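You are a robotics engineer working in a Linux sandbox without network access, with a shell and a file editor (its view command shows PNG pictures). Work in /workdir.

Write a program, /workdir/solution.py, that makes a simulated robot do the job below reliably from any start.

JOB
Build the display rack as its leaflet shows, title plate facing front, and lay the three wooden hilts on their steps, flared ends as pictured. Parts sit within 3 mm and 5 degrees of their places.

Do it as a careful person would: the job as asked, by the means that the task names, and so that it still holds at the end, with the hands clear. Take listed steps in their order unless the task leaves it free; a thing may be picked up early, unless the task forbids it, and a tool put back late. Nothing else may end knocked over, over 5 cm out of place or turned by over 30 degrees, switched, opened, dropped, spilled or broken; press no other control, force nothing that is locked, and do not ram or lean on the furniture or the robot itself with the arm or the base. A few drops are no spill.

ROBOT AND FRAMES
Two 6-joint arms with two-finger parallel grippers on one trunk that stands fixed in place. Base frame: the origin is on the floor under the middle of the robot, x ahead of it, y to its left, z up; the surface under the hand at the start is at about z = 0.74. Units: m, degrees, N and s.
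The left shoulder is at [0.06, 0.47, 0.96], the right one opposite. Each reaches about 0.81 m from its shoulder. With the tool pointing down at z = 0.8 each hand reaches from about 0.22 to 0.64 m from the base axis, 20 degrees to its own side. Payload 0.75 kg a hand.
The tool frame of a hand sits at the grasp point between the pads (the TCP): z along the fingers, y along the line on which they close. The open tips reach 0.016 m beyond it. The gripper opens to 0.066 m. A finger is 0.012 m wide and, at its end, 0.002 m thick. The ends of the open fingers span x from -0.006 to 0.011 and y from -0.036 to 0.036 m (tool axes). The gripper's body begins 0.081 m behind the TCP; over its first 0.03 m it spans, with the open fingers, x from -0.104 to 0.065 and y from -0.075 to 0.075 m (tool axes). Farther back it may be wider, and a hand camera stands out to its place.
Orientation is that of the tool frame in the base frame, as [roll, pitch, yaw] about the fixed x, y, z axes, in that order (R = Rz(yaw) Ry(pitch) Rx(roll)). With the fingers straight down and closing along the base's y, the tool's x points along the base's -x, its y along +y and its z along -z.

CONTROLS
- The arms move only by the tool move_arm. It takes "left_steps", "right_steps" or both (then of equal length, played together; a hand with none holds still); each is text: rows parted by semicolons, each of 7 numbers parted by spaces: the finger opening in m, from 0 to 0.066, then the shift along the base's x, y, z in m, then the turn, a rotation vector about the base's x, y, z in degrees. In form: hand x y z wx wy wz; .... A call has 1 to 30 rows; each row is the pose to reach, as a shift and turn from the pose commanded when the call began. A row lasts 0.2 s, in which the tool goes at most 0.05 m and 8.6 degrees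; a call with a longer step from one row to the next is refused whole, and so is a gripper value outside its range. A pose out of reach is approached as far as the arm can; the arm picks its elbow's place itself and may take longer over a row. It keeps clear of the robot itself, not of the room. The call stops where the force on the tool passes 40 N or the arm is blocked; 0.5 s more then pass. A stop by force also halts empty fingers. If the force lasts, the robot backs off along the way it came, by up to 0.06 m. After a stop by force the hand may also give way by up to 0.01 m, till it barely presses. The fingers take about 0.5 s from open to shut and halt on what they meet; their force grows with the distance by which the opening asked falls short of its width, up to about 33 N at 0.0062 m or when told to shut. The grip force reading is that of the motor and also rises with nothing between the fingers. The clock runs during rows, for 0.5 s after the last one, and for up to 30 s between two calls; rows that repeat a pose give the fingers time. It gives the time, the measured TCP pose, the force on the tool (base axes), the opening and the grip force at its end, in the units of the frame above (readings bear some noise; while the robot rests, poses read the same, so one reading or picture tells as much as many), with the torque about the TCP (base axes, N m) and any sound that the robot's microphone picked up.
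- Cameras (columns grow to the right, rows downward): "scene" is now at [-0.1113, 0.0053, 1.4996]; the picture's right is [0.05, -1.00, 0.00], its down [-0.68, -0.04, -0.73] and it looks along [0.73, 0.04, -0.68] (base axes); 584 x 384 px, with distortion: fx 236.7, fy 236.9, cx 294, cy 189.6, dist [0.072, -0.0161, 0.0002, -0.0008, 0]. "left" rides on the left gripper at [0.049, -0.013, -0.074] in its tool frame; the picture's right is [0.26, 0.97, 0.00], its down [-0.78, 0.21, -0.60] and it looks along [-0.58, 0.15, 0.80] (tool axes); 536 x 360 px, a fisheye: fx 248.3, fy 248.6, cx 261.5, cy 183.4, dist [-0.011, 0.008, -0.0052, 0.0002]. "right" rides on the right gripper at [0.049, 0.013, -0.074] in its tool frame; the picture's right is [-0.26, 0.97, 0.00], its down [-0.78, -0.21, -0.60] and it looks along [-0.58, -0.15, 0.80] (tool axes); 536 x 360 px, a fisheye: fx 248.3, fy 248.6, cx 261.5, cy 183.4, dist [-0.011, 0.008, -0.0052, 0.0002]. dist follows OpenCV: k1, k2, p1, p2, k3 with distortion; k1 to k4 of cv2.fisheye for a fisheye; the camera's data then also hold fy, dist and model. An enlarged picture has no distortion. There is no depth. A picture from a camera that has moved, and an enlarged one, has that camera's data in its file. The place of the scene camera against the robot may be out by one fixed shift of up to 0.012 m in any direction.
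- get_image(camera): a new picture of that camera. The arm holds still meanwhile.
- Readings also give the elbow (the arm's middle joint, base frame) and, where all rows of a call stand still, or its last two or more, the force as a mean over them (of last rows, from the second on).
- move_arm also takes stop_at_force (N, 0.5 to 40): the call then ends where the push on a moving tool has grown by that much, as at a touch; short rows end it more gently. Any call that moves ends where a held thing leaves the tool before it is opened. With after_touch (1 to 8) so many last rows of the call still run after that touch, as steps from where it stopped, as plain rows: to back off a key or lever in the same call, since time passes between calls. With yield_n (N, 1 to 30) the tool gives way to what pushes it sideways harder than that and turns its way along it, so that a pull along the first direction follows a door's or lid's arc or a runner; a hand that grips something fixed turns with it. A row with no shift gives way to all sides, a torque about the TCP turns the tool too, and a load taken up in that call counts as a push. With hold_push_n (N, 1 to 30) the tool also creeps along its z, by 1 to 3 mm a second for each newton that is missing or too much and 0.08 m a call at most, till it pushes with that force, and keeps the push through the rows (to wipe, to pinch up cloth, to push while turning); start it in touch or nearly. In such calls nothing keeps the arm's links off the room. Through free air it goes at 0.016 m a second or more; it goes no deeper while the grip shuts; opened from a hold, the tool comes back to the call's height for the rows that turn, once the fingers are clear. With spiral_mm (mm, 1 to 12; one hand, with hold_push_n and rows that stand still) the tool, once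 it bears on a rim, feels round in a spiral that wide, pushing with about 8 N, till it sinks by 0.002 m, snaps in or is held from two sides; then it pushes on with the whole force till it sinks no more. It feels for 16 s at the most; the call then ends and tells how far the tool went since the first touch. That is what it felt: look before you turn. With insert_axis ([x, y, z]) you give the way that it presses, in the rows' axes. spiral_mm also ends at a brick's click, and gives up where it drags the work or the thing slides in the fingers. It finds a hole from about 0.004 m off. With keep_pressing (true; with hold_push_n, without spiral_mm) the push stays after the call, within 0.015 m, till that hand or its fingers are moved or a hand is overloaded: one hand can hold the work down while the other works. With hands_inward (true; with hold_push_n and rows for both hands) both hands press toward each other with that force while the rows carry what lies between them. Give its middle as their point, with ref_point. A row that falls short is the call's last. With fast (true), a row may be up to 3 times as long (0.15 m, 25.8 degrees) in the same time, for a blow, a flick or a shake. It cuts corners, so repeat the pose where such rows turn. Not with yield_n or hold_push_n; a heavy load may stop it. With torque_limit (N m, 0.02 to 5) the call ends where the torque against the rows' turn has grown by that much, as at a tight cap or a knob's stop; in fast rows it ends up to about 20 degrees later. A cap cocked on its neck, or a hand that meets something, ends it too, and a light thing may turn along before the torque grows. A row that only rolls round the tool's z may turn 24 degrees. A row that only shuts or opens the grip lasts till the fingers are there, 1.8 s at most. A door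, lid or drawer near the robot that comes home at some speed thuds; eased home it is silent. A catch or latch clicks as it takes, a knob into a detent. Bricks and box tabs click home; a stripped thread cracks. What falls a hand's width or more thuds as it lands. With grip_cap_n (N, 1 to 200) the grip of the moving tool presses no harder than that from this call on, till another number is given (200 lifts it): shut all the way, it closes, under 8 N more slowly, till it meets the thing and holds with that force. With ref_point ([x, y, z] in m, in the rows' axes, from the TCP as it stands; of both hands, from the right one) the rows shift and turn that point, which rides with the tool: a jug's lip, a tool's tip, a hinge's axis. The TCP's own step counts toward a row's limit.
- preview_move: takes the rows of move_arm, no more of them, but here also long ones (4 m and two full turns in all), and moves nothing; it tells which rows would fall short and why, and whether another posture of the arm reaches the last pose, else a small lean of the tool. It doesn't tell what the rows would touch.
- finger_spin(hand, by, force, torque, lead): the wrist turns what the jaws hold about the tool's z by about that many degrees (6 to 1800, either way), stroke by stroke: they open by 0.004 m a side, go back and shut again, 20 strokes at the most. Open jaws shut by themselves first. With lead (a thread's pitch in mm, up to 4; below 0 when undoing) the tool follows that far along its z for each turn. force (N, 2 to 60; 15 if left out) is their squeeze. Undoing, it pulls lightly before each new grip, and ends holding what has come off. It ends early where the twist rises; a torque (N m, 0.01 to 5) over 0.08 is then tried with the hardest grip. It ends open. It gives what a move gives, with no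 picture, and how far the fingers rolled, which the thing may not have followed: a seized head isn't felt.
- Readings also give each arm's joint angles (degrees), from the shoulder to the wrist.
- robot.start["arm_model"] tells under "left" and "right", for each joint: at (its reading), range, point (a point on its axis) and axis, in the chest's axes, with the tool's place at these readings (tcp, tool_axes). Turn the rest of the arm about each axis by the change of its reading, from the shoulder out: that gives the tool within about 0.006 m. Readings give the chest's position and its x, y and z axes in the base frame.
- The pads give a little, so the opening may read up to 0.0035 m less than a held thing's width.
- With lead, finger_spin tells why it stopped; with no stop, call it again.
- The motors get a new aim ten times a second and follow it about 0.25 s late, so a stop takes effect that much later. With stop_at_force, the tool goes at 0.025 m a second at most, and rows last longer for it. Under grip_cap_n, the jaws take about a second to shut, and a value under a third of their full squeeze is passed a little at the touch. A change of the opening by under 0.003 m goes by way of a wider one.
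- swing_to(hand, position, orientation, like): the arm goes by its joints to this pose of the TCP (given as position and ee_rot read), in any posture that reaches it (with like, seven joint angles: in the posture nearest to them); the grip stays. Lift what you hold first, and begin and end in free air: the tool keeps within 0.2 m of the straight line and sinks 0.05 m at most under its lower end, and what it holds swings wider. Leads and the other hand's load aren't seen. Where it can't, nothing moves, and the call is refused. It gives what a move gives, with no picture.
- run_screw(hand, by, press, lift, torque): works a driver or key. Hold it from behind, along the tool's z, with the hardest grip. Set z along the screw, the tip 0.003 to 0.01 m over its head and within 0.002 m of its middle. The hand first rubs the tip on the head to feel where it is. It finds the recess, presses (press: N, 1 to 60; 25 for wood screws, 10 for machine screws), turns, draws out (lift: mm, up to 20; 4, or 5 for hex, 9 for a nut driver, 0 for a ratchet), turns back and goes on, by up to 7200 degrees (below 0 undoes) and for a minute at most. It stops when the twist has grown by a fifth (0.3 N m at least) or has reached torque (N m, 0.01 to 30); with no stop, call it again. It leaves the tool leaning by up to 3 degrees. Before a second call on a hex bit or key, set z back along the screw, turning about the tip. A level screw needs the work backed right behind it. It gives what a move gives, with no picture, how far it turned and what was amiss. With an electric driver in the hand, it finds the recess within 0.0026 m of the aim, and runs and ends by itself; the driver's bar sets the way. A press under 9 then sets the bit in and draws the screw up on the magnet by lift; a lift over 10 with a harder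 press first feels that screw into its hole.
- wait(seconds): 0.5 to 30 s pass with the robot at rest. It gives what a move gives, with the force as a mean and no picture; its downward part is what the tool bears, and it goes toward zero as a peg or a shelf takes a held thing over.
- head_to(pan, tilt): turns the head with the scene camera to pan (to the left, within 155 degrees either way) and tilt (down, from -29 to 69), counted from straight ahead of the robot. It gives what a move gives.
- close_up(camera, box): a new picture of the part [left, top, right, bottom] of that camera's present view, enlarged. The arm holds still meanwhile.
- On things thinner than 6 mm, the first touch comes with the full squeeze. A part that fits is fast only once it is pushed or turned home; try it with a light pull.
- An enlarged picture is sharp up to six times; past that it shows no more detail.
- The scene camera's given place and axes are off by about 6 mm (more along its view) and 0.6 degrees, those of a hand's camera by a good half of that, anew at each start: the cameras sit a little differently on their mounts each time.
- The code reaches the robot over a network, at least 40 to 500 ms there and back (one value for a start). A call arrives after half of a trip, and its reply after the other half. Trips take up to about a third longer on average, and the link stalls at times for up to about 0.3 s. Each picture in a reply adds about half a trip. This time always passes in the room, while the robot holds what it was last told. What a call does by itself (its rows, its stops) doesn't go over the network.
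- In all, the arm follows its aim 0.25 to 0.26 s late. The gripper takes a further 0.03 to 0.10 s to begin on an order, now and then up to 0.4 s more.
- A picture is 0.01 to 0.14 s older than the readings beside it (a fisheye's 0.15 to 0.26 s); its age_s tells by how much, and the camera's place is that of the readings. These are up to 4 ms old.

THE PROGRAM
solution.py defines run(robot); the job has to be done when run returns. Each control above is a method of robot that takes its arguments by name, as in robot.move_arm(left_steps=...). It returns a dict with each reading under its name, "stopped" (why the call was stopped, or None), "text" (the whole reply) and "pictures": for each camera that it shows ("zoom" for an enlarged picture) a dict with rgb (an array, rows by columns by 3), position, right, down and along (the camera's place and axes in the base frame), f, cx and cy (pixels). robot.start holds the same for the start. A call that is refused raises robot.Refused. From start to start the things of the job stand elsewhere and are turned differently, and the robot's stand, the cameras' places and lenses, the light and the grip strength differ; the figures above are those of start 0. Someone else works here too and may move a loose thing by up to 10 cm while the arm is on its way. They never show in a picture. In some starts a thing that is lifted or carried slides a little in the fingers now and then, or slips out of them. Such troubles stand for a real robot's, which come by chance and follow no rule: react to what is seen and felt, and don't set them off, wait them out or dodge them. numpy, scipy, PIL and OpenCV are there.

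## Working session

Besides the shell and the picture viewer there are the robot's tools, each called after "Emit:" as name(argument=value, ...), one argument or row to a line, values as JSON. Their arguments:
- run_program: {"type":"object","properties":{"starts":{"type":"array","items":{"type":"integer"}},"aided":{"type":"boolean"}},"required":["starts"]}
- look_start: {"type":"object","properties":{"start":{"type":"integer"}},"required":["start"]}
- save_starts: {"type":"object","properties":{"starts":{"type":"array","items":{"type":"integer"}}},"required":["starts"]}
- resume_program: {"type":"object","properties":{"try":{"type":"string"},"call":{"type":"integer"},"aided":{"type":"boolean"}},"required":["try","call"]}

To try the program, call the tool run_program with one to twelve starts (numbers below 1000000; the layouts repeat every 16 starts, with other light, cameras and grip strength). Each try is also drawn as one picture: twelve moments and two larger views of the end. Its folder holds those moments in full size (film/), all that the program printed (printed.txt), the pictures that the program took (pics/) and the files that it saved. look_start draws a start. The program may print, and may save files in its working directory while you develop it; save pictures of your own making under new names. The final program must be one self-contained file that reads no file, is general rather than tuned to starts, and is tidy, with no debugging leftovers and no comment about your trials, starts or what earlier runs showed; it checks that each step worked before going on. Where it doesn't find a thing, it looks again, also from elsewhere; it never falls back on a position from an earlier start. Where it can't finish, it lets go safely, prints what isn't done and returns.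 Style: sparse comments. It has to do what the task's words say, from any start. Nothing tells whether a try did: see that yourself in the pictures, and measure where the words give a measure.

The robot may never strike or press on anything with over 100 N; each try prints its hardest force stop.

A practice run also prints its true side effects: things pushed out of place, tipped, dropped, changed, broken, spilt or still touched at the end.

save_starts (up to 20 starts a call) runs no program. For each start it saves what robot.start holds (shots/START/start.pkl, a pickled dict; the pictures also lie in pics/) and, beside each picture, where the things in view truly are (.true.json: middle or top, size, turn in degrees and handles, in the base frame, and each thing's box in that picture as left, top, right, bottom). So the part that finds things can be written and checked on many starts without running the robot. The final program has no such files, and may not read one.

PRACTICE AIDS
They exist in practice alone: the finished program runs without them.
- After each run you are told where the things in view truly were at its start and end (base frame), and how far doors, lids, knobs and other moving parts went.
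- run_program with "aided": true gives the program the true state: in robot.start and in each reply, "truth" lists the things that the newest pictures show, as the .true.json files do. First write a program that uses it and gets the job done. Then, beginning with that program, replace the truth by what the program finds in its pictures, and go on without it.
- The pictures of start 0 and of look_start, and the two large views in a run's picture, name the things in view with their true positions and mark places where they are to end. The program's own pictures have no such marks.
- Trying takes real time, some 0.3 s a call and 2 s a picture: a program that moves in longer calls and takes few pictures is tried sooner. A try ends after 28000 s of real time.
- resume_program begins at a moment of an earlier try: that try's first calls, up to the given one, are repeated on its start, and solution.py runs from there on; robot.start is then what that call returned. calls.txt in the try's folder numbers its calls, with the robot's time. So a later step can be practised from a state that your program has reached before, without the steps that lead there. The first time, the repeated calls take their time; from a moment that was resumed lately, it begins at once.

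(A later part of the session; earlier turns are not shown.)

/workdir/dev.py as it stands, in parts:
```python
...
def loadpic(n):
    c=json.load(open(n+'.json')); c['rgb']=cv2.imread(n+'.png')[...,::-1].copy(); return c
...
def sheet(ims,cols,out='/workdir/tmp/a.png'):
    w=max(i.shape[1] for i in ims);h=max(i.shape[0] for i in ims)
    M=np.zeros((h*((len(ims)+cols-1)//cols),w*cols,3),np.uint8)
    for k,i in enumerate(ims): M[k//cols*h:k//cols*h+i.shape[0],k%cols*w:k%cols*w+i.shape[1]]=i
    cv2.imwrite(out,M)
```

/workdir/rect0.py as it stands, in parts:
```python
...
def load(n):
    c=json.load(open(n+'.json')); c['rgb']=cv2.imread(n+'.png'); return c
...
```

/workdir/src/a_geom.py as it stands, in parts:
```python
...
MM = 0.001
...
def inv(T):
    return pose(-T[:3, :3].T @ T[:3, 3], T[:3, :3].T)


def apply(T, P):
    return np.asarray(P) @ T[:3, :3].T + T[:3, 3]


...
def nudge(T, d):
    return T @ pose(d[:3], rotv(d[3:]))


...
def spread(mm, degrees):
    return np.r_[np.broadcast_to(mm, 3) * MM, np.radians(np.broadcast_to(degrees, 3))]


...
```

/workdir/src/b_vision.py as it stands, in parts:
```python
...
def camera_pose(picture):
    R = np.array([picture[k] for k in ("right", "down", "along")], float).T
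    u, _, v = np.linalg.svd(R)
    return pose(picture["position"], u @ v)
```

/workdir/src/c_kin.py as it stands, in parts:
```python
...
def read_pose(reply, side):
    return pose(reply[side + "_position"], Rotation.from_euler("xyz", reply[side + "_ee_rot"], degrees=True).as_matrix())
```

```bash
cd /workdir; cat dev.py fitgeo.py geo.json explib.py; cat solution.py | tail -80
```

```text
import json,pickle,glob,os,sys
def _load(*names):
    for n in names:
        exec(compile(open('/workdir/src/'+n+'.py').read(),n+'.py','exec'),globals())
_load('a_geom','b_vision','c_kin')
np.set_printoptions(precision=2,suppress=True,linewidth=200)
def loadpic(n):
    c=json.load(open(n+'.json')); c['rgb']=cv2.imread(n+'.png')[...,::-1].copy(); return c
def draw(view,marks,scale=2,crop=None,gain=1.0,dots=True):
    im=view.rgb
    if gain!=1: im=(255*(im/255.)**(1/gain)).astype(np.uint8)
    im=cv2.resize(im[...,::-1],None,fx=scale,fy=scale,interpolation=cv2.INTER_CUBIC)
    for m in marks:
        if m.view is not view: continue
        uv=view.project(apply(m.thing.world,m.P))
        sup=getattr(m,'support',np.zeros(len(m)))
        for p,s in zip(uv,sup):
            q=(p+0.5)*scale-0.5
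            cv2.circle(im,(int(q[0]*16),int(q[1]*16)),14,(0,255,0) if s>0.4 else (0,0,255),-1,cv2.LINE_AA,4)
    if crop is not None:
        l,t,r,b=[int(c*scale) for c in crop]; im=im[t:b,l:r]
    return im
def sheet(ims,cols,out='/workdir/tmp/a.png'):
    w=max(i.shape[1] for i in ims);h=max(i.shape[0] for i in ims)
    M=np.zeros((h*((len(ims)+cols-1)//cols),w*cols,3),np.uint8)
    for k,i in enumerate(ims): M[k//cols*h:k//cols*h+i.shape[0],k%cols*w:k%cols*w+i.shape[1]]=i
    cv2.imwrite(out,M)
from dev import *
D=dict(mat_x0=-175,mat_x1=305,mat_y=437,pl_x=97.5,pl_y=150,pl_h=19,pl_b=1.0,slot_x=14,slot_y=70,slot_l=81,slot_w=13,ps_x=-82.5,ps_l=81,ps_w=4,
 dow_r=9,dow_h=13,dow_a=107.5,dow_b=120,dow_c=67.5,dow_d=160,
 sh_x0=-134.5,sh_x1=-62.5,sh_y=275,sh_dy=65,sh_l=34,sh_w=28,sh_h=11,sh_ml=22,sh_mw=11,sh_b=0.8,
 ph_x0=14,ph_x1=95,ph_y=356,ph_s=26,ph_h=20,ph_r=4.5,
 th_x=-152.5,th_l=90,th_w=12,th_h=8,uh_x=57.5,uh_l=100,uh_w=28,uh_h=15,uh_y=215,uh_dy=70,
 rb_x=114,rb_y0=-245,rb_y1=-365,rb_l=26,rb_w=8,rb_h=10,
 up_t=19,up_l=75,up_s0=-25,up_s1=25,up_h0=30,up_h1=60,up_h2=90,up_b=0.4,mo_l=22,mo_w=10,mo_x0=-50,mo_x1=0,mo_x2=50,win_x=50,win_z=48,win_l=25,win_h=15,
 sa_l=21,sa_t=8,sa_h=21,sa_v=4,sa_f=17,sa_tl=10.5,sa_tw=4.5,sa_th=10,sa_b=0.3,
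 pg_r0=4,pg_z0=20,pg_r1=10.5,pg_z1=25,pg_z2=30,pg_r2=6,pg_z3=44,pg_z4=49,pg_r3=7.5,pg_z5=58.5,pg_r4=6.5,pg_z6=60,
 ra_l=116,ra_w=12,ra_h=7,ra_hx=96,ra_r=4.5,ra_b=0.5,tp_l=40,tp_t=1.5,tp_h=30)
if os.path.exists('geo.json'): D.update(json.load(open('geo.json')))
def build(name,D):
    g=type('G',(),D)
    s=Shape()
    if name=='mat':
        s.box((g.mat_x0,g.mat_x1),(-g.mat_y,g.mat_y),(-12,0),0.5)
        for i,j in itertools.product((-1,1),(-1,1)):
            for x,y in ((g.dow_a,g.dow_b),(g.dow_c,g.dow_d)): s.turned([(0,g.dow_r),(g.dow_h,g.dow_r),(g.dow_h,0)],i*x,j*y,creases=(1,))
        for x in (g.sh_x0,g.sh_x1):
            for k in (-1,0,1):
                y=g.sh_y+k*g.sh_dy
                s.box((x-g.sh_l/2,x+g.sh_l/2),(y-g.sh_w/2,y+g.sh_w/2),(0,g.sh_h),g.sh_b).slot(x,y,g.sh_h,g.sh_ml,g.sh_mw)
        for x in (g.ph_x0,g.ph_x1):
            s.box((x-g.ph_s/2,x+g.ph_s/2),(g.ph_y-g.ph_s/2,g.ph_y+g.ph_s/2),(0,g.ph_h),g.sh_b).bore(x,g.ph_y,g.ph_h,g.ph_r)
        s.box((g.th_x-g.th_w/2,g.th_x+g.th_w/2),(-g.th_l/2,g.th_l/2),(0,g.th_h),g.sh_b)
        for y in (g.uh_y,g.uh_y+g.uh_dy): s.box((g.uh_x-g.uh_l/2,g.uh_x+g.uh_l/2),(y-g.uh_w/2,y+g.uh_w/2),(0,g.uh_h),g.sh_b)
        for y in (g.rb_y0,g.rb_y1): s.box((g.rb_x-g.rb_l/2,g.rb_x+g.rb_l/2),(y-g.rb_w/2,y+g.rb_w/2),(0,g.rb_h),g.sh_b)
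    if name=='plinth':
        s.tone=1
        s.box((-g.pl_x,g.pl_x),(-g.pl_y,g.pl_y),(0,g.pl_h),g.pl_b)
        for j in (-1,1): s.slot(g.slot_x,j*g.slot_y,g.pl_h,g.slot_l,g.slot_w)
        s.slot(g.ps_x,0,g.pl_h,g.ps_w,g.ps_l)
    if name=='upright':
        s.slab([(-g.up_l,0),(g.up_l,0),(g.up_l,g.up_h2),(g.up_s1,g.up_h2),(g.up_s1,g.up_h1),(g.up_s0,g.up_h1),(g.up_s0,g.up_h0),(-g.up_l,g.up_h0)],g.up_t/2,g.up_b)
        t=(-g.up_t/2,g.up_t/2)
        for x0,z,mx in ((-g.up_l,g.up_h0,g.mo_x0),(g.up_s0,g.up_h1,g.mo_x1),(g.up_s1,g.up_h2,g.mo_x2)):
            s.block((x0,g.up_l),t,(0,z)).slot(mx,0,z,g.mo_l,g.mo_w)
        for y in t: s.rim([[g.win_x+i*g.win_l/2,y,g.win_z+j*g.win_h/2] for i,j in ((-1,-1),(1,-1),(1,1),(-1,1))],np.sign(y)*EY)
    if name=='saddle':
        s.tone=1
        o=[(-g.sa_l,0),(g.sa_l,0),(g.sa_l,g.sa_h),(g.sa_f,g.sa_h),(0,g.sa_v),(-g.sa_f,g.sa_h),(-g.sa_l,g.sa_h)]
        s.slab(o,g.sa_t,g.sa_b)
        for k in (-1,1): s.solid([(k*x,y,z) for x,z in o[1:5]+[(0,0)] for y in (-g.sa_t,g.sa_t)])
        s.slab([(-g.sa_tl,-g.sa_th),(g.sa_tl,-g.sa_th),(g.sa_tl,0),(-g.sa_tl,0)],g.sa_tw,g.sa_b,skip=(2,)).block((-g.sa_tl,g.sa_tl),(-g.sa_tw,g.sa_tw),(-g.sa_th,1))
    if name=='peg':
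        s.tone=1
        p=[(0,0),(0,g.pg_r0),(g.pg_z0,g.pg_r0),(g.pg_z0,g.pg_r1),(g.pg_z1,g.pg_r1),(g.pg_z2,g.pg_r2),(g.pg_z3,g.pg_r2),(g.pg_z4,g.pg_r3),(g.pg_z5,g.pg_r3),(g.pg_z6,g.pg_r4),(g.pg_z6,0)]
        s.turned(p,body=[p[:3],p[3:6],p[5:7],p[6:]],creases=(4,))
    if name=='rail':
        s.box((-g.ra_l,g.ra_l),(-g.ra_w,g.ra_w),(-g.ra_h,g.ra_h),g.ra_b,foot=0.3)
        for k in (-1,1): s.bore(k*g.ra_hx,0,g.ra_h,g.ra_r)
    if name=='plate':
        s.box((-g.tp_t,g.tp_t),(-g.tp_l,g.tp_l),(0,g.tp_h),0.3)
    if name=='hilt':
        s.turned([(-105,17),(105,17)]); s.cones=[]
    if name=='leaflet':
        s.solid([(x,y,z) for x,z in ((148,0),(250,330),(260,0)) for y in (-221,163)])
    return s
def fingers(w):
    s=Shape()
    for k in (-1,1):
        s.solid([(x,k*(w/2+y),z) for x,y,z in ((-3,-2,18),(4,-2,18),(0,5,18),(-26,-2,-62),(24,-2,-62),(-26,45,-62),(24,45,-62),(10,40,-35),(-14,-2,-10),(13,-2,-10))])
    s.block((-104,12),(-75,75),(-110,-62))
    return s
def truth_all(s):
    seen={}
    for c in ('scene','left','right'):
        for t in json.load(open(f'/workdir/shots/{s%16}/pics/000_{c}.true.json'))['things']: seen[(t['name'],tuple(t['centre']))]=t
    return list(seen.values())
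def make_world(start,S):
    tr=truth_all(start); P=[t for t in tr if t['name']=='walnut plinth'][0]['centre']
    O=np.array([np.round((P[0]-0.0055)/0.05)*0.05+0.0055,P[1],0.752])
    mat=Frame(pose(O),None,S['mat'],'mat'); th=[mat]
    th.append(Frame(np.eye(4),mat,S['plinth'],'plinth').expect(spread([0.5,0.5,0.02],[0.01,0.01,0.1])))
    th.append(Frame(np.eye(4),mat,S['leaflet'],'leaflet'))
    for t in tr:
        c=np.array(t['centre'])-O; n=t['name']; R=rot(EZ,t['yaw']+90)
        if n=='stepped upright': th.append(Frame(pose(c*[1,1,0]+[0,0,.016]),mat,S['upright'],'upright').expect(spread([0.5,0.3,0.5],[0.1,0.1,0.2])))
        if n=='hilt saddle' and t['tilt']<5: th.append(Frame(pose(c-[0,0,.0055],R),mat,S['saddle'],'saddle').expect(spread([0.5,0.5,0.3],[0.1+t['tilt'],0.1+t['tilt'],0.4])))
        if n=='locking peg': th.append(Frame(pose(c-[0,0,.030]),mat,S['peg'],'peg').expect(spread([0.5,0.5,0.05],[0.1,0.1,0.1])))
        if n=='oak tie rail': th.append(Frame(pose(c,rot(EZ,t['yaw'])),mat,S['rail'],'rail').expect(spread([0.5,0.5,0.1],[0.1,0.1,0.4])))
        if n=='brass title plate': th.append(Frame(pose(c-[0,0,.015]),mat,S['plate'],'plate').expect(spread([0.5,0.5,0.1],[0.1,0.5,0.2])))
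        if 'wooden hilt' in n: th.append(Frame(pose(c,rot(EZ,t['yaw'])@rot(EY,90)),mat,S['hilt'],'hilt'))
    return th
NAMES='mat plinth upright saddle peg rail plate hilt leaflet'.split()
def stations(run,start,S):
    """groups of pictures taken from one camera pose"""
    out=[]; fing=fingers(66); last=None
    for f in sorted(glob.glob(run+'/pics/*.png')):
        if '000_' in f: continue
        c=loadpic(f[:-4]); kind=f[:-4].split('_')[-1]; T=camera_pose(c)
        if kind!='zoom': cam=kind
        if last is None or gap(last['read'],T)[0]>1e-3 or gap(last['read'],T)[1]>0.05 or kind!='zoom':
            fr=Frame(T).expect(spread(5,0.6) if cam=='scene' else spread(8,3)); last=dict(frame=fr,read=T,views=[],cam=cam,name=f[:-4],start=start); out.append(last)
        v=View(c,last['frame']); v.name=f[:-4]; v.blurred={0:v.image}
        if cam!='scene':
            sg=1 if cam=='left' else -1
            Tm=camera_pose(dict(position=[.049,-.013*sg,-.074],right=[.26*sg,.97,0],down=[-.78,.21*sg,-.6],along=[-.58,.15*sg,.8]))
            v.bystanders=[Frame(inv(Tm),last['frame'],fing,grow=0.002)]
        last['views'].append(v)
    return out
if __name__=='__main__':
    S={n:build(n,D) for n in NAMES}
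    import time
    res={}
    for run,start in (('runs/006_start0',0),('runs/006_start20',20),('runs/005_start0',0)):
        th=make_world(start,S); look=[t for t in th if t.name not in('hilt','leaflet')]
        for st in stations(run,start,S):
            t0=time.time()
            if st['cam']=='scene' and '005' in run: continue
            F=Fit(st['views'][:1] if st['cam']!='scene' else st['views'][1:],look,th,[st['frame']]).search().refine()
            F=Fit(st['views'],look,th,[st['frame']]).refine((4,2,1))
            d=offset(st['read'],st['frame'].T)
            print(st['name'][5:],np.array(F.quality()),d[:3]*1000,np.degrees(d[3:]),round(time.time()-t0,1))
            res[st['name']]=(st['frame'].T,F.quality()[0])
            for v in st['views']:
                cv2.imwrite('tmp/o_%s_%s.png'%(run[5:],v.name.split('/')[-1]),draw(v,F.marks)); v.blurred={0:v.image}
    pickle.dump(res,open('cams.pkl','wb'))
{"mat_x0": -177.05278893976106, "mat_x1": 299.47840234377384, "mat_y": 419.45666010421206, "pl_x": 97.17319826041705, "pl_y": 150.01048935628876, "pl_h": 18.999802590041106, "pl_b": 1.0001892881914982, "slot_x": 13.062388549012724, "slot_y": 69.91172244297098, "slot_l": 80.60295570895096, "slot_w": 12.57229844481301, "ps_x": -82.90521159834582, "ps_l": 81.29370919015913, "ps_w": 4.078807171321426, "dow_r": 7.557656708740999, "dow_h": 10.993543952242915, "dow_a": 105.8612801467074, "dow_b": 120.00861697580368, "dow_c": 67.40019061305478, "dow_d": 158.4625470743547, "sh_x0": -137.37821479697982, "sh_x1": -65.41909804917478, "sh_y": 274.99987876042843, "sh_dy": 65.05151158439276, "sh_l": 36.404311367253854, "sh_w": 25.535686346682457, "sh_h": 11.98142328816696, "sh_ml": 21.075335613281897, "sh_mw": 10.000243969325437, "sh_b": 0.5999344489245787, "ph_x0": 12.599327895291852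, "ph_x1": 92.4316624271182, "ph_y": 354.9702746509129, "ph_s": 24.64437055988895, "ph_h": 20.627364394309133, "ph_r": 4.465304374922572, "th_x": -152.30938792050017, "th_l": 91.1417112084494, "th_w": 14.328955213725493, "th_h": 7.504215606479734, "uh_x": 57.55825468628519, "uh_l": 97.41455110247794, "uh_w": 29.226012972047144, "uh_h": 15.261653636684803, "uh_y": 214.91250227003152, "uh_dy": 70.02038963056633, "rb_x": 112.50546025617145, "rb_y0": -244.7206965343493, "rb_y1": -364.8845906143327, "rb_l": 28.103177388051815, "rb_w": 7.873569010337661, "rb_h": 9.9732990158067, "up_t": 19.00142565482077, "up_l": 75.00000748567622, "up_s0": -24.83996884384136, "up_s1": 25.313489754254697, "up_h0": 29.425362544067784, "up_h1": 59.1623372928614, "up_h2": 89.07621743926711, "up_b": 0.5000018729593242, "mo_l": 20.51760354716086, "mo_w": 9.357911700811675, "mo_x0": -49.977009040996954, "mo_x1": 0.18279897189377878, "mo_x2": 50.28411521164302, "win_x": 46.981475892516336, "win_z": 45.728266070079044, "win_l": 24.87522166576378, "win_h": 14.40463073166632, "sa_l": 20.87732149252657, "sa_t": 7.982680695179799, "sa_h": 20.104969993103722, "sa_v": 3.8568835760144657, "sa_f": 16.346156905011693, "sa_tl": 9.972883165825888, "sa_tw": 4.612020296478307, "sa_th": 10.258142961933627, "sa_b": 0.5000945369222124, "pg_r0": 3.5848467332002794, "pg_z0": 20.22555279809838, "pg_r1": 10.351655170983655, "pg_z1": 24.750243586211628, "pg_z2": 29.47745856505671, "pg_r2": 5.653434996576367, "pg_z3": 43.44012643519272, "pg_z4": 49.08534698892423, "pg_r3": 7.4151365671657965, "pg_z5": 58.34303819792561, "pg_r4": 6.514832425680276, "pg_z6": 59.999975876409394, "ra_l": 115.71540188983475, "ra_w": 12.121069686778046, "ra_h": 6.41283760649665, "ra_hx": 90.88130747324129, "ra_r": 4.03721220688019, "ra_b": 0.6000115893757252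, "tp_l": 39.999835384570495, "tp_t": 1.3667176689759146, "tp_h": 30.00001004920483}import numpy as np, pickle
from scipy.spatial.transform import Rotation as Rot
LOG=[]
class Wrap:
    def __init__(s,r): s.r=r; s.start=r.start; s.Refused=r.Refused
    def __getattr__(s,n):
        def f(**k):
            o=getattr(s.r,n)(**k); LOG.append((n,k,o)); return o
        return f
def save(): pickle.dump(LOG,open('log.pkl','wb'))
def toolR(az,tilt,spin=0):
    # fingers lean by tilt toward azimuth az; spin 0: camera on the near side
    return (Rot.from_euler('z',az,degrees=True)*Rot.from_euler('y',-tilt,degrees=True)*Rot.from_euler('z',spin,degrees=True)).as_matrix()@np.diag([-1.,1,-1])
def swing(robot,hand,p,R):
    try:
        r=robot.swing_to(hand=hand,position=[float(x) for x in p],orientation=[float(x) for x in Rot.from_matrix(R).as_euler('xyz',degrees=True)])
    except robot.Refused as e:
        print('refused',hand,p,e); return None
    Rm=Rot.from_euler('xyz',r[hand+'_ee_rot'],degrees=True).as_matrix()
    print(hand,np.round(p,3),'err mm',np.round((np.array(r[hand+'_position'])-p)*1000,1),'deg',np.round(Rot.from_matrix(Rm@R.T).as_rotvec(degrees=True),1),r[hand+'_joint angles'],r[hand+'_contact_force'],r['time'],r['stopped'])
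    return r
def proj(c,p):
    d=np.array(p)-c['position']; x=d@c['right']; y=d@c['down']; z=d@c['along']
    if c.get('model')=='fisheye':
        r=np.hypot(x,y); t=np.arctan2(r,z); k=c['dist']; td=t*(1+k[0]*t**2+k[1]*t**4+k[2]*t**6+k[3]*t**8)
        return np.array([c['cx']+c['f']*x*td/r, c['cy']+c['fy']*y*td/r])
    x/=z;y/=z
    r2=x*x+y*y; k=1+c['dist'][0]*r2+c['dist'][1]*r2*r2
    return np.array([c['cx']+c['f']*x*k, c['cy']+c['fy']*y*k])
def zoom(robot,cam,c,p,w):
    u,v=proj(c,p); H,W=c['rgb'].shape[:2]; h=w*H/W
    u=np.clip(u,w/2,W-w/2); v=np.clip(v,h/2,H-h/2)
    return robot.close_up(camera=cam,box=[int(u-w/2),int(v-h/2),int(u+w/2),int(v+h/2)])
            if (q > self.low + margin).all() and (q < self.high - margin).all():
                found.append(q)
        return found

    def ik(self, T, near, margin=0.0):
        found = self.solutions(T, margin)
        return min(found, key=lambda q: np.abs(q - near).sum()) if found else None

    def from_reading(self, angles, T):
        """The joint angles, sharpened by the finer reading of the tool's place."""
        q = np.radians(np.array(angles)[JOINTS])
        w = np.r_[np.full(3, 1 / (0.1 * MM)), np.full(3, 1 / np.radians(0.1))]
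        A = np.vstack([self.jacobian(q) * w[:, None], np.eye(6) / np.radians(0.1)])
        return q + np.linalg.lstsq(A, np.r_[offset(self.fk(q), T) * w, np.zeros(6)], rcond=None)[0]


def read_pose(reply, side):
    return pose(reply[side + "_position"], Rotation.from_euler("xyz", reply[side + "_ee_rot"], degrees=True).as_matrix())
import numpy as np, pickle
from scipy.spatial.transform import Rotation as Rot
LOG=[]
class Wrap:
    def __init__(s,r): s.r=r; s.start=r.start; s.Refused=r.Refused
    def __getattr__(s,n):
        def f(**k):
            o=getattr(s.r,n)(**k); LOG.append((n,k,o)); return o
        return f
def save(): pickle.dump(LOG,open('log.pkl','wb'))
def toolR(az,tilt,spin=0):
    # fingers lean by tilt toward azimuth az; spin 0: camera on the near side
    return (Rot.from_euler('z',az,degrees=True)*Rot.from_euler('y',-tilt,degrees=True)*Rot.from_euler('z',spin,degrees=True)).as_matrix()@np.diag([-1.,1,-1])
def swing(robot,hand,p,R):
    try:
        r=robot.swing_to(hand=hand,position=[float(x) for x in p],orientation=[float(x) for x in Rot.from_matrix(R).as_euler('xyz',degrees=True)])
    except robot.Refused as e:
        print('refused',hand,p,e); return None
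    Rm=Rot.from_euler('xyz',r[hand+'_ee_rot'],degrees=True).as_matrix()
    print(hand,np.round(p,3),'err mm',np.round((np.array(r[hand+'_position'])-p)*1000,1),'deg',np.round(Rot.from_matrix(Rm@R.T).as_rotvec(degrees=True),1),r[hand+'_joint angles'],r[hand+'_contact_force'],r['time'],r['stopped'])
    return r
def proj(c,p):
    d=np.array(p)-c['position']; x=d@c['right']; y=d@c['down']; z=d@c['along']
    if c.get('model')=='fisheye':
        r=np.hypot(x,y); t=np.arctan2(r,z); k=c['dist']; td=t*(1+k[0]*t**2+k[1]*t**4+k[2]*t**6+k[3]*t**8)
        return np.array([c['cx']+c['f']*x*td/r, c['cy']+c['fy']*y*td/r])
    x/=z;y/=z
    r2=x*x+y*y; k=1+c['dist'][0]*r2+c['dist'][1]*r2*r2
    return np.array([c['cx']+c['f']*x*k, c['cy']+c['fy']*y*k])
def zoom(robot,cam,c,p,w):
    u,v=proj(c,p); H,W=c['rgb'].shape[:2]; h=w*H/W
    u=np.clip(u,w/2,W-w/2); v=np.clip(v,h/2,H-h/2)
    return robot.close_up(camera=cam,box=[int(u-w/2),int(v-h/2),int(u+w/2),int(v+h/2)])
def run(robot):
    robot=Wrap(robot); s=robot.start
    try: body(robot)
    finally: save()
def body(robot):
    def grip(w,hs=('left','right')):
        r=robot.move_arm(**{h+'_steps':";".join(["%f 0 0 0 0 0 0"%w]*4) for h in hs}); print(w,r['left_grip_width'],r['right_grip_width'],r['left_finger_force'],r['right_finger_force'])
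    swing(robot,'right',np.array([0.42,-0.33,1.05]),toolR(0,65))
    swing(robot,'left',np.array([0.42,0.33,1.05]),toolR(0,65))
    for w in (0.066,0.04,0.016,0.0):
        grip(w)
        for h in ('left','right'):
            robot.get_image(camera=h)
            robot.close_up(camera=h,box=[140,80,400,340])
    grip(0.03)
    # side-on views for the head camera
    swing(robot,'right',np.array([0.25,-0.55,1.05]),toolR(0,0))
    p=np.array([0.36,0.05,1.05])
    cam=np.array([-0.11,0,1.5]); v=unit(p+[0,0.06,0]-cam); z=unit(-EY-v*(-EY@v))
    for a in (0,90,45):
        y=rot(z,a)@v; R=np.c_[np.cross(y,z),y,z]
        r=swing(robot,'left',p,R); robot.wait(seconds=1)
        c=robot.get_image(camera='scene')['pictures']['scene']
        zoom(robot,'scene',c,p-z*0.045,100)
        zoom(robot,'scene',c,p-z*0.12,200)
    swing(robot,'left',np.array([0.4,0.03,1.0]),toolR(-90,50,180))
    swing(robot,'right',np.array([0.4,-0.12,1.0]),toolR(90,50,180))
    for d in (0.08,0.10,0.11,0.12,0.13,0.14,0.15):
        print(d,robot.preview_move(right_steps="0.03 0 %f 0 0 0 0"%d)['text'])
```

```bash
cd /workdir; cat mont.py; ls runs/009_start1/pics | head -100; python3 mont.py tmp/a.png 4 0.75 runs/009_start1/pics/006_zoom.png runs/009_start1/pics/011_zoom.png runs/009_start1/pics/016_zoom.png runs/009_start1/pics/022_zoom.png runs/009_start1/pics/005_left.png runs/009_start1/pics/007_right.png runs/009_start1/pics/018_zoom.png runs/009_start1/pics/024_zoom.png
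```

```text
import sys
from PIL import Image, ImageDraw
def mont(files,out,cols=2,scale=1.0):
    ims=[Image.open(f).convert('RGB') for f in files]
    ims=[i.resize((int(i.width*scale),int(i.height*scale)),Image.LANCZOS) if scale!=1 else i for i in ims]
    w=max(i.width for i in ims);h=max(i.height for i in ims)
    rows=(len(ims)+cols-1)//cols
    M=Image.new('RGB',(w*cols,h*rows))
    d=ImageDraw.Draw(M)
    for k,i in enumerate(ims):
        M.paste(i,(k%cols*w,k//cols*h)); d.text((k%cols*w+3,k//cols*h+3),files[k].split('/')[-1][:-4],fill=(255,255,0))
    M.save(out)
if __name__=='__main__':
    mont(sys.argv[4:],sys.argv[1],int(sys.argv[2]),float(sys.argv[3]))
000_left.json
000_left.png
000_right.json
000_right.png
000_scene.json
000_scene.png
005_left.json
005_left.png
006_zoom.json
006_zoom.png
007_right.json
007_right.png
008_zoom.json
008_zoom.png
010_left.json
010_left.png
011_zoom.json
011_zoom.png
012_right.json
012_right.png
013_zoom.json
013_zoom.png
015_left.json
015_left.png
016_zoom.json
016_zoom.png
017_right.json
017_right.png
018_zoom.json
018_zoom.png
021_left.json
021_left.png
022_zoom.json
022_zoom.png
023_right.json
023_right.png
024_zoom.json
024_zoom.png
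030_scene.json
030_scene.png
031_zoom.json
031_zoom.png
032_zoom.json
032_zoom.png
035_scene.json
035_scene.png
036_zoom.json
036_zoom.png
037_zoom.json
037_zoom.png
040_scene.json
040_scene.png
041_zoom.json
041_zoom.png
042_zoom.json
042_zoom.png
```

View /workdir/tmp/a.png

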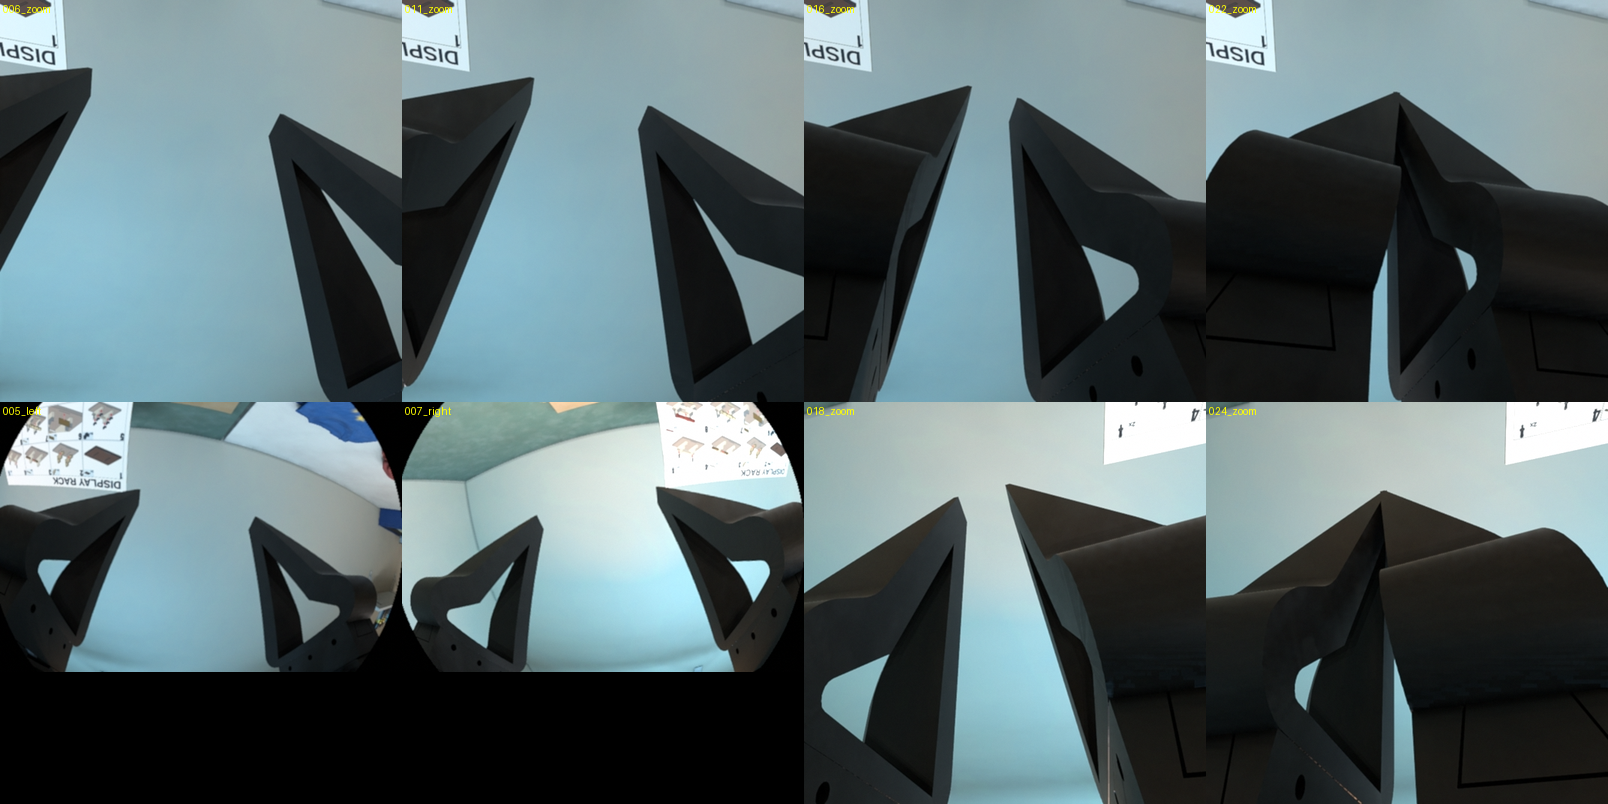

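```bash
cd /workdir; P=runs/009_start1/pics; python3 mont.py tmp/a.png 3 1.0 $P/031_zoom.png $P/036_zoom.png $P/041_zoom.png $P/032_zoom.png $P/037_zoom.png $P/042_zoom.png; ls runs/009_start1; cat runs/009_start1/calls.txt | head -60
```

```text
calls.txt
film
film.png
log.pkl
pics
printed.txt
solution.py
1 2.6 s swing_to
2 4.9 s swing_to
3 6.3 s move_arm
4 6.3 s get_image
5 6.4 s close_up
6 6.5 s get_image
7 6.6 s close_up
8 8.2 s move_arm
9 8.3 s get_image
10 8.4 s close_up
11 8.5 s get_image
12 8.6 s close_up
13 10.2 s move_arm
14 10.2 s get_image
15 10.3 s close_up
16 10.4 s get_image
17 10.5 s close_up
18 12.1 s move_arm
19 12.1 s get_image
20 12.2 s close_up
21 12.3 s get_image
22 12.4 s close_up
23 14.0 s move_arm
24 16.4 s swing_to
25 18.8 s swing_to
26 20.4 s wait
27 20.4 s get_image
28 20.5 s close_up
29 20.6 s close_up
30 22.6 s swing_to
31 24.1 s wait
32 24.2 s get_image
33 24.3 s close_up
34 24.4 s close_up
35 25.7 s swing_to
36 27.3 s wait
37 27.3 s get_image
38 27.4 s close_up
39 27.5 s close_up
40 29.9 s swing_to
41 32.1 s swing_to
42 32.1 s preview_move
43 32.2 s preview_move
44 32.3 s preview_move
45 32.3 s preview_move
46 32.4 s preview_move
47 32.4 s preview_move
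48 32.5 s preview_move
```

View /workdir/tmp/a.png

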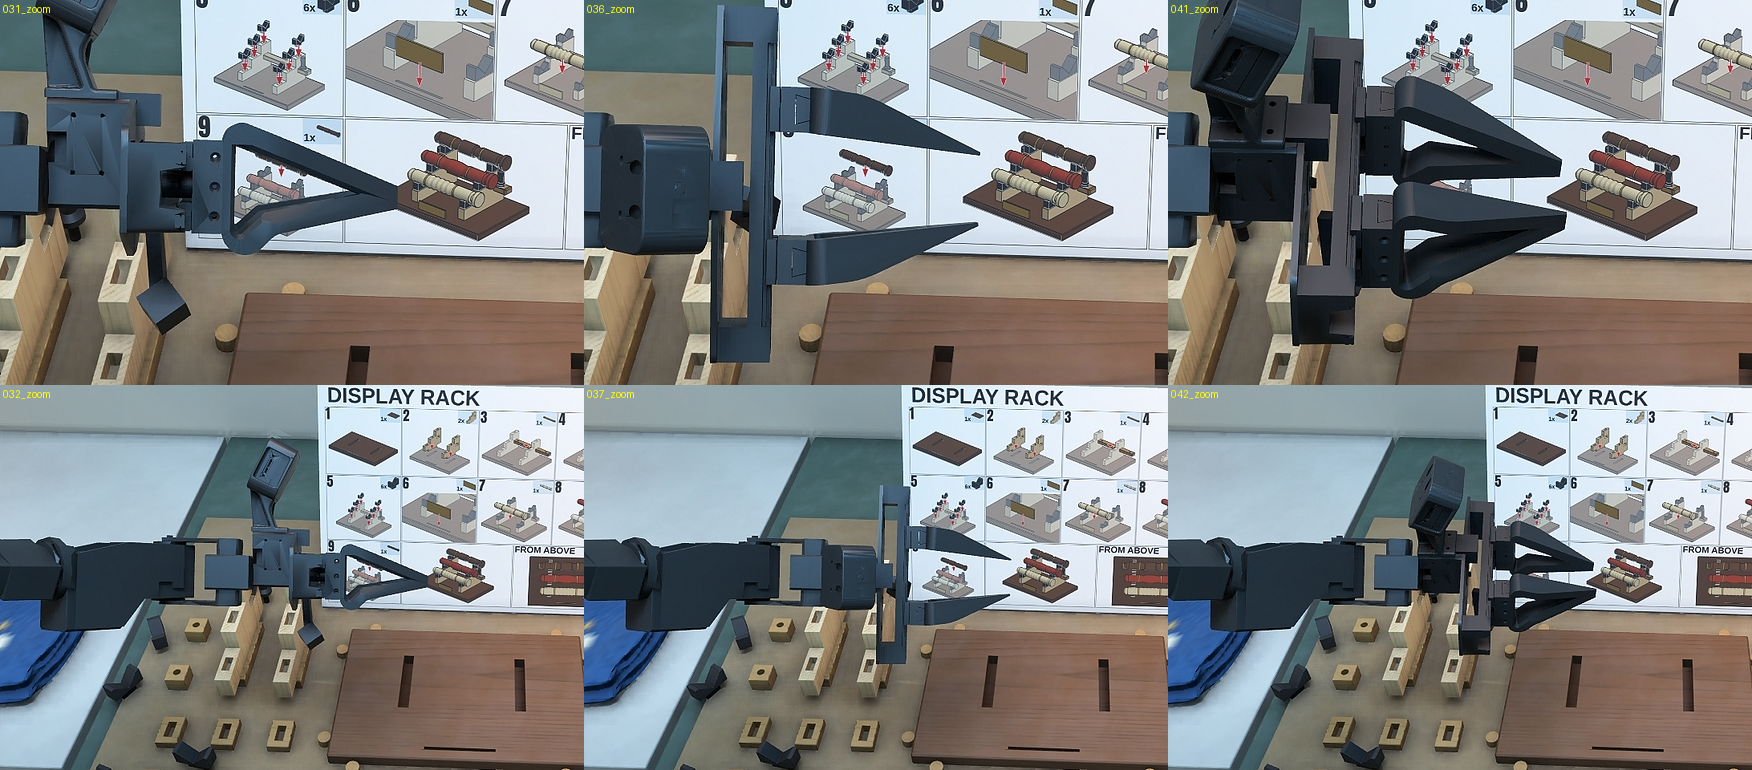

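```bash
cd /workdir; cat > tmp/g.py <<'E'
from dev import *
P='runs/009_start1/pics/'
ims=[]
for n in ('006_zoom','011_zoom','016_zoom'):
    c=loadpic(P+n); im=(255*(c['rgb'][...,::-1]/255.)**0.55).astype(np.uint8).copy()
    for k in range(0,536,50):
        cv2.line(im,(k,0),(k,6),(0,0,255)); cv2.putText(im,str(k),(k+2,16),0,0.35,(0,0,255))
        cv2.line(im,(0,k),(6,k),(0,0,255)); cv2.putText(im,str(k),(8,k+4),0,0.35,(0,0,255))
    ims.append(im); print({k:v for k,v in c.items() if k!='rgb'})
sheet(ims,3)
print({k:v for k,v in loadpic(P+'005_left').items() if k!='rgb'})
L=pickle.load(open('runs/009_start1/log.pkl','rb'))
print(L[2][2]['text'])
E
PYTHONPATH=. python3 tmp/g.py
```

```text
Traceback (most recent call last):
  File "/workdir/tmp/g.py", line 1, in <module>
    from dev import *
  File "/workdir/dev.py", line 5, in <module>
    _load('a_geom','b_vision','c_kin')
    ~~~~~^^^^^^^^^^^^^^^^^^^^^^^^^^^^^
  File "/workdir/dev.py", line 4, in _load
    exec(compile(open('/workdir/src/'+n+'.py').read(),n+'.py','exec'),globals())
    ~~~~^^^^^^^^^^^^^^^^^^^^^^^^^^^^^^^^^^^^^^^^^^^^^^^^^^^^^^^^^^^^^^^^^^^^^^^^
  File "a_geom.py", line 3, in <module>
    for n in names:
    ^^^^^^
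ModuleNotFoundError: No module named 'cv2'
```

View /workdir/tmp/a.png

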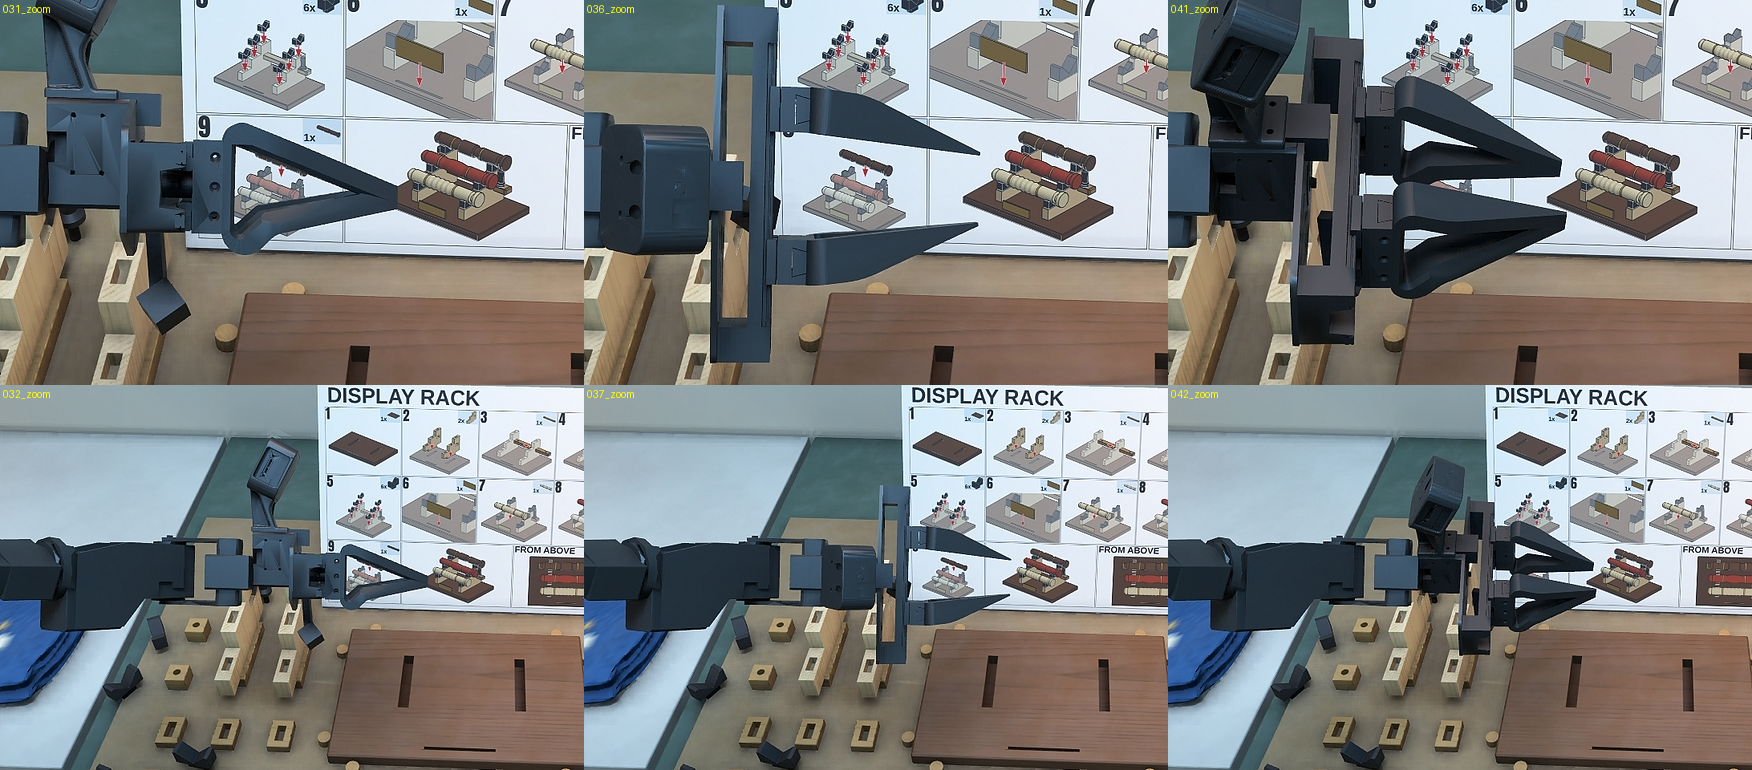

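```bash
cd /workdir; echo $PYTHONPATH; printf '#!/bin/sh\ncd /workdir; OMP_NUM_THREADS=1 OPENBLAS_NUM_THREADS=1 PYTHONPATH=/workdir:$PYTHONPATH exec python3 "$@"\n' > py; chmod +x py; ./py tmp/g.py
```

```text
{'position': [0.3336, 0.3177, 1.0315], 'right': [-0.1186, 0.9684, -0.2192], 'down': [-0.1987, 0.1931, 0.9609], 'along': [0.9729, 0.1575, 0.1694], 'f': 387.6, 'cx': 245.5, 'cy': 201.3, 'age_s': 0.195}
{'position': [0.333, 0.3175, 1.0314], 'right': [-0.1169, 0.9685, -0.2199], 'down': [-0.1986, 0.1941, 0.9607], 'along': [0.9731, 0.1559, 0.1697], 'f': 387.6, 'cx': 245.5, 'cy': 201.3, 'age_s': 0.205}
{'position': [0.3328, 0.3175, 1.0313], 'right': [-0.1165, 0.9686, -0.2196], 'down': [-0.1983, 0.194, 0.9608], 'along': [0.9732, 0.1554, 0.1695], 'f': 387.6, 'cx': 245.5, 'cy': 201.3, 'age_s': 0.206}
{'position': [0.3336, 0.3177, 1.0315], 'right': [-0.1187, 0.9684, -0.2192], 'down': [-0.1987, 0.1931, 0.9609], 'along': [0.9729, 0.1575, 0.1694], 'f': 248.3, 'cx': 261.5, 'cy': 183.4, 'fy': 248.6, 'dist': [-0.011, 0.008, -0.0052, 0.0002], 'model': 'fisheye', 'age_s': 0.195}
time: 6.3
left_position: [0.4212, 0.332, 1.0425]
left_ee_rot: [178.3, 64.0, 178.9]
left_contact_force: [4.6, -2.6, 1.3]
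left_mean force: [4.73, -2.87, 0.83]
left_torque: [0.03, 0.03, 0.0]
left_grip_width: 0.0658
left_finger_force: 0.0
left_joint angles: [37.7, -18.6, 0.0, 134.9, -81.7, 34.4, 98.3]
left_elbow: [0.0318, 0.4963, 1.2613]
right_position: [0.4196, -0.3283, 1.0422]
right_ee_rot: [-178.5, 64.1, -178.4]
right_contact_force: [3.1, 3.5, 0.5]
right_mean force: [3.36, 4.22, 0.86]
right_torque: [-0.08, 0.02, -0.03]
right_grip_width: 0.0658
right_finger_force: 0.1
right_joint angles: [38.3, -18.6, 0.0, 135.1, -82.1, 34.3, 98.9]
right_elbow: [0.0278, -0.4959, 1.2632]
left joints allow a turn about the tool's z of: [270.0, -70.0]
right joints allow a turn about the tool's z of: [70.0, -270.0]
chest position: [-0.0001, -0.0001, 0.9599]
chest axes: [[1.0, 0.0, 0.0], [0.0, 1.0, 0.0], [0.0, 0.0, 1.0]]
head pan, tilt: [1.9, 43.1]
```

View /workdir/tmp/a.png

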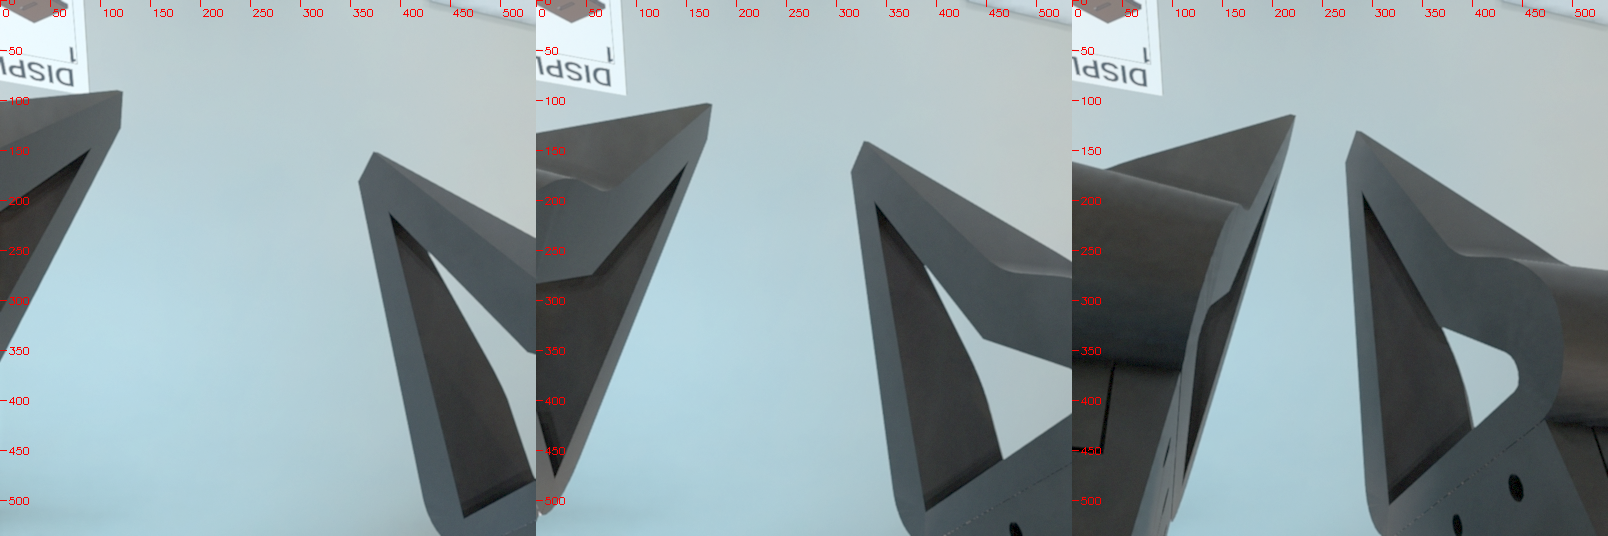

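```bash
cd /workdir; cat > tmp/g.py <<'E'
from dev import *
from scipy.optimize import least_squares
L=pickle.load(open('runs/009_start1/log.pkl','rb'))
W=[o['left_grip_width']*1000 for n,k,o in L if n=='move_arm']; print(W,[o['right_grip_width']*1000 for n,k,o in L if n=='move_arm'])
def mount(sg): return camera_pose(dict(position=[.049,-.013*sg,-.074],right=[.26*sg,.97,0],down=[-.78,.21*sg,-.6],along=[-.58,.15*sg,.8]))
# nominal mount from readings
for s in range(4):
    st=pickle.load(open(f'shots/{s}/start.pkl','rb'))
    for h in ('left','right'):
        M=inv(read_pose(st,h))@camera_pose(st['pictures'][h]); print(s,h,M[:3,3]*1000,np.round(M[:3,:3].ravel(),3))
obs={'A':[(0,1,374,152),(1,1,327,141),(2,1,284,131),(0,-1,123,92),(1,-1,176,105),(2,-1,224,116)],
'B':[(0,1,358,182),(1,1,315,172),(2,1,273,163),(0,-1,121,128),(1,-1,171,139)],
'C':[(0,1,389,212),(1,1,338,202),(2,1,290,192),(0,-1,91,148),(1,-1,152,161)],
'D':[(0,1,463,519),(1,1,389,512),(2,1,317,505),(1,-1,19,477)],
'E':[(0,1,528,352),(1,1,447,339),(2,1,370,327),(1,-1,57,274)]}
x0=np.r_[np.zeros(6),[6,0,16, -3,0,16, 0,1,0, -18,6,-50, 10,4,-35]]
def res(x):
    M=inv(nudge(mount(1),x[:6]*spread(1,1))); r=list(x[:6]/[3,3,5,.4,.4,.4])
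    for k,o in enumerate(obs.values()):
        p=x[6+3*k:9+3*k]
        for i,s,u,v in o:
            q=apply(M,np.array([p[0],s*(p[1]+W[i]/2),p[2]])*MM); r+=list((q[:2]/q[2]*387.6+[245.5,201.3]-[u,v])/0.7)
    return r
o=least_squares(res,x0); print(o.x[:6]); print(o.x[6:].reshape(-1,3)); print(np.std(o.fun))
E
./py tmp/g.py
```

```text
[65.8, 40.0, 16.2, 0.1, 30.0] [65.8, 40.300000000000004, 16.1, 0.0, 30.0]
0 left [ 48.11 -11.94 -74.51] [ 0.26 -0.78 -0.58  0.97  0.2   0.15 -0.   -0.6   0.8 ]
0 right [ 47.95  13.69 -74.18] [-0.26 -0.78 -0.58  0.97 -0.2  -0.15 -0.   -0.6   0.8 ]
1 left [ 48.27 -13.75 -74.27] [ 0.26 -0.78 -0.58  0.97  0.21  0.15  0.   -0.6   0.8 ]
1 right [ 48.76  11.97 -74.06] [-0.26 -0.78 -0.58  0.97 -0.2  -0.15  0.   -0.6   0.8 ]
2 left [ 47.49 -12.95 -74.37] [ 0.26 -0.78 -0.58  0.97  0.21  0.15  0.   -0.6   0.8 ]
2 right [ 47.93  12.53 -73.97] [-0.26 -0.78 -0.58  0.97 -0.2  -0.15  0.   -0.6   0.8 ]
3 left [ 48.45 -11.96 -74.43] [ 0.26 -0.78 -0.58  0.97  0.2   0.15  0.   -0.6   0.8 ]
3 right [ 48.21  13.66 -74.34] [-0.26 -0.78 -0.58  0.97 -0.21 -0.15 -0.   -0.6   0.8 ]
[-0.08 -0.02 -0.04 -0.03 -0.08  0.31]
[[  7.93  -0.1   16.61]
 [ -1.71  -0.17  16.3 ]
 [  1.74   1.81  -1.14]
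 [-16.98   7.02 -54.76]
 [ 10.17   6.04 -42.41]]
0.6629057599234839
```

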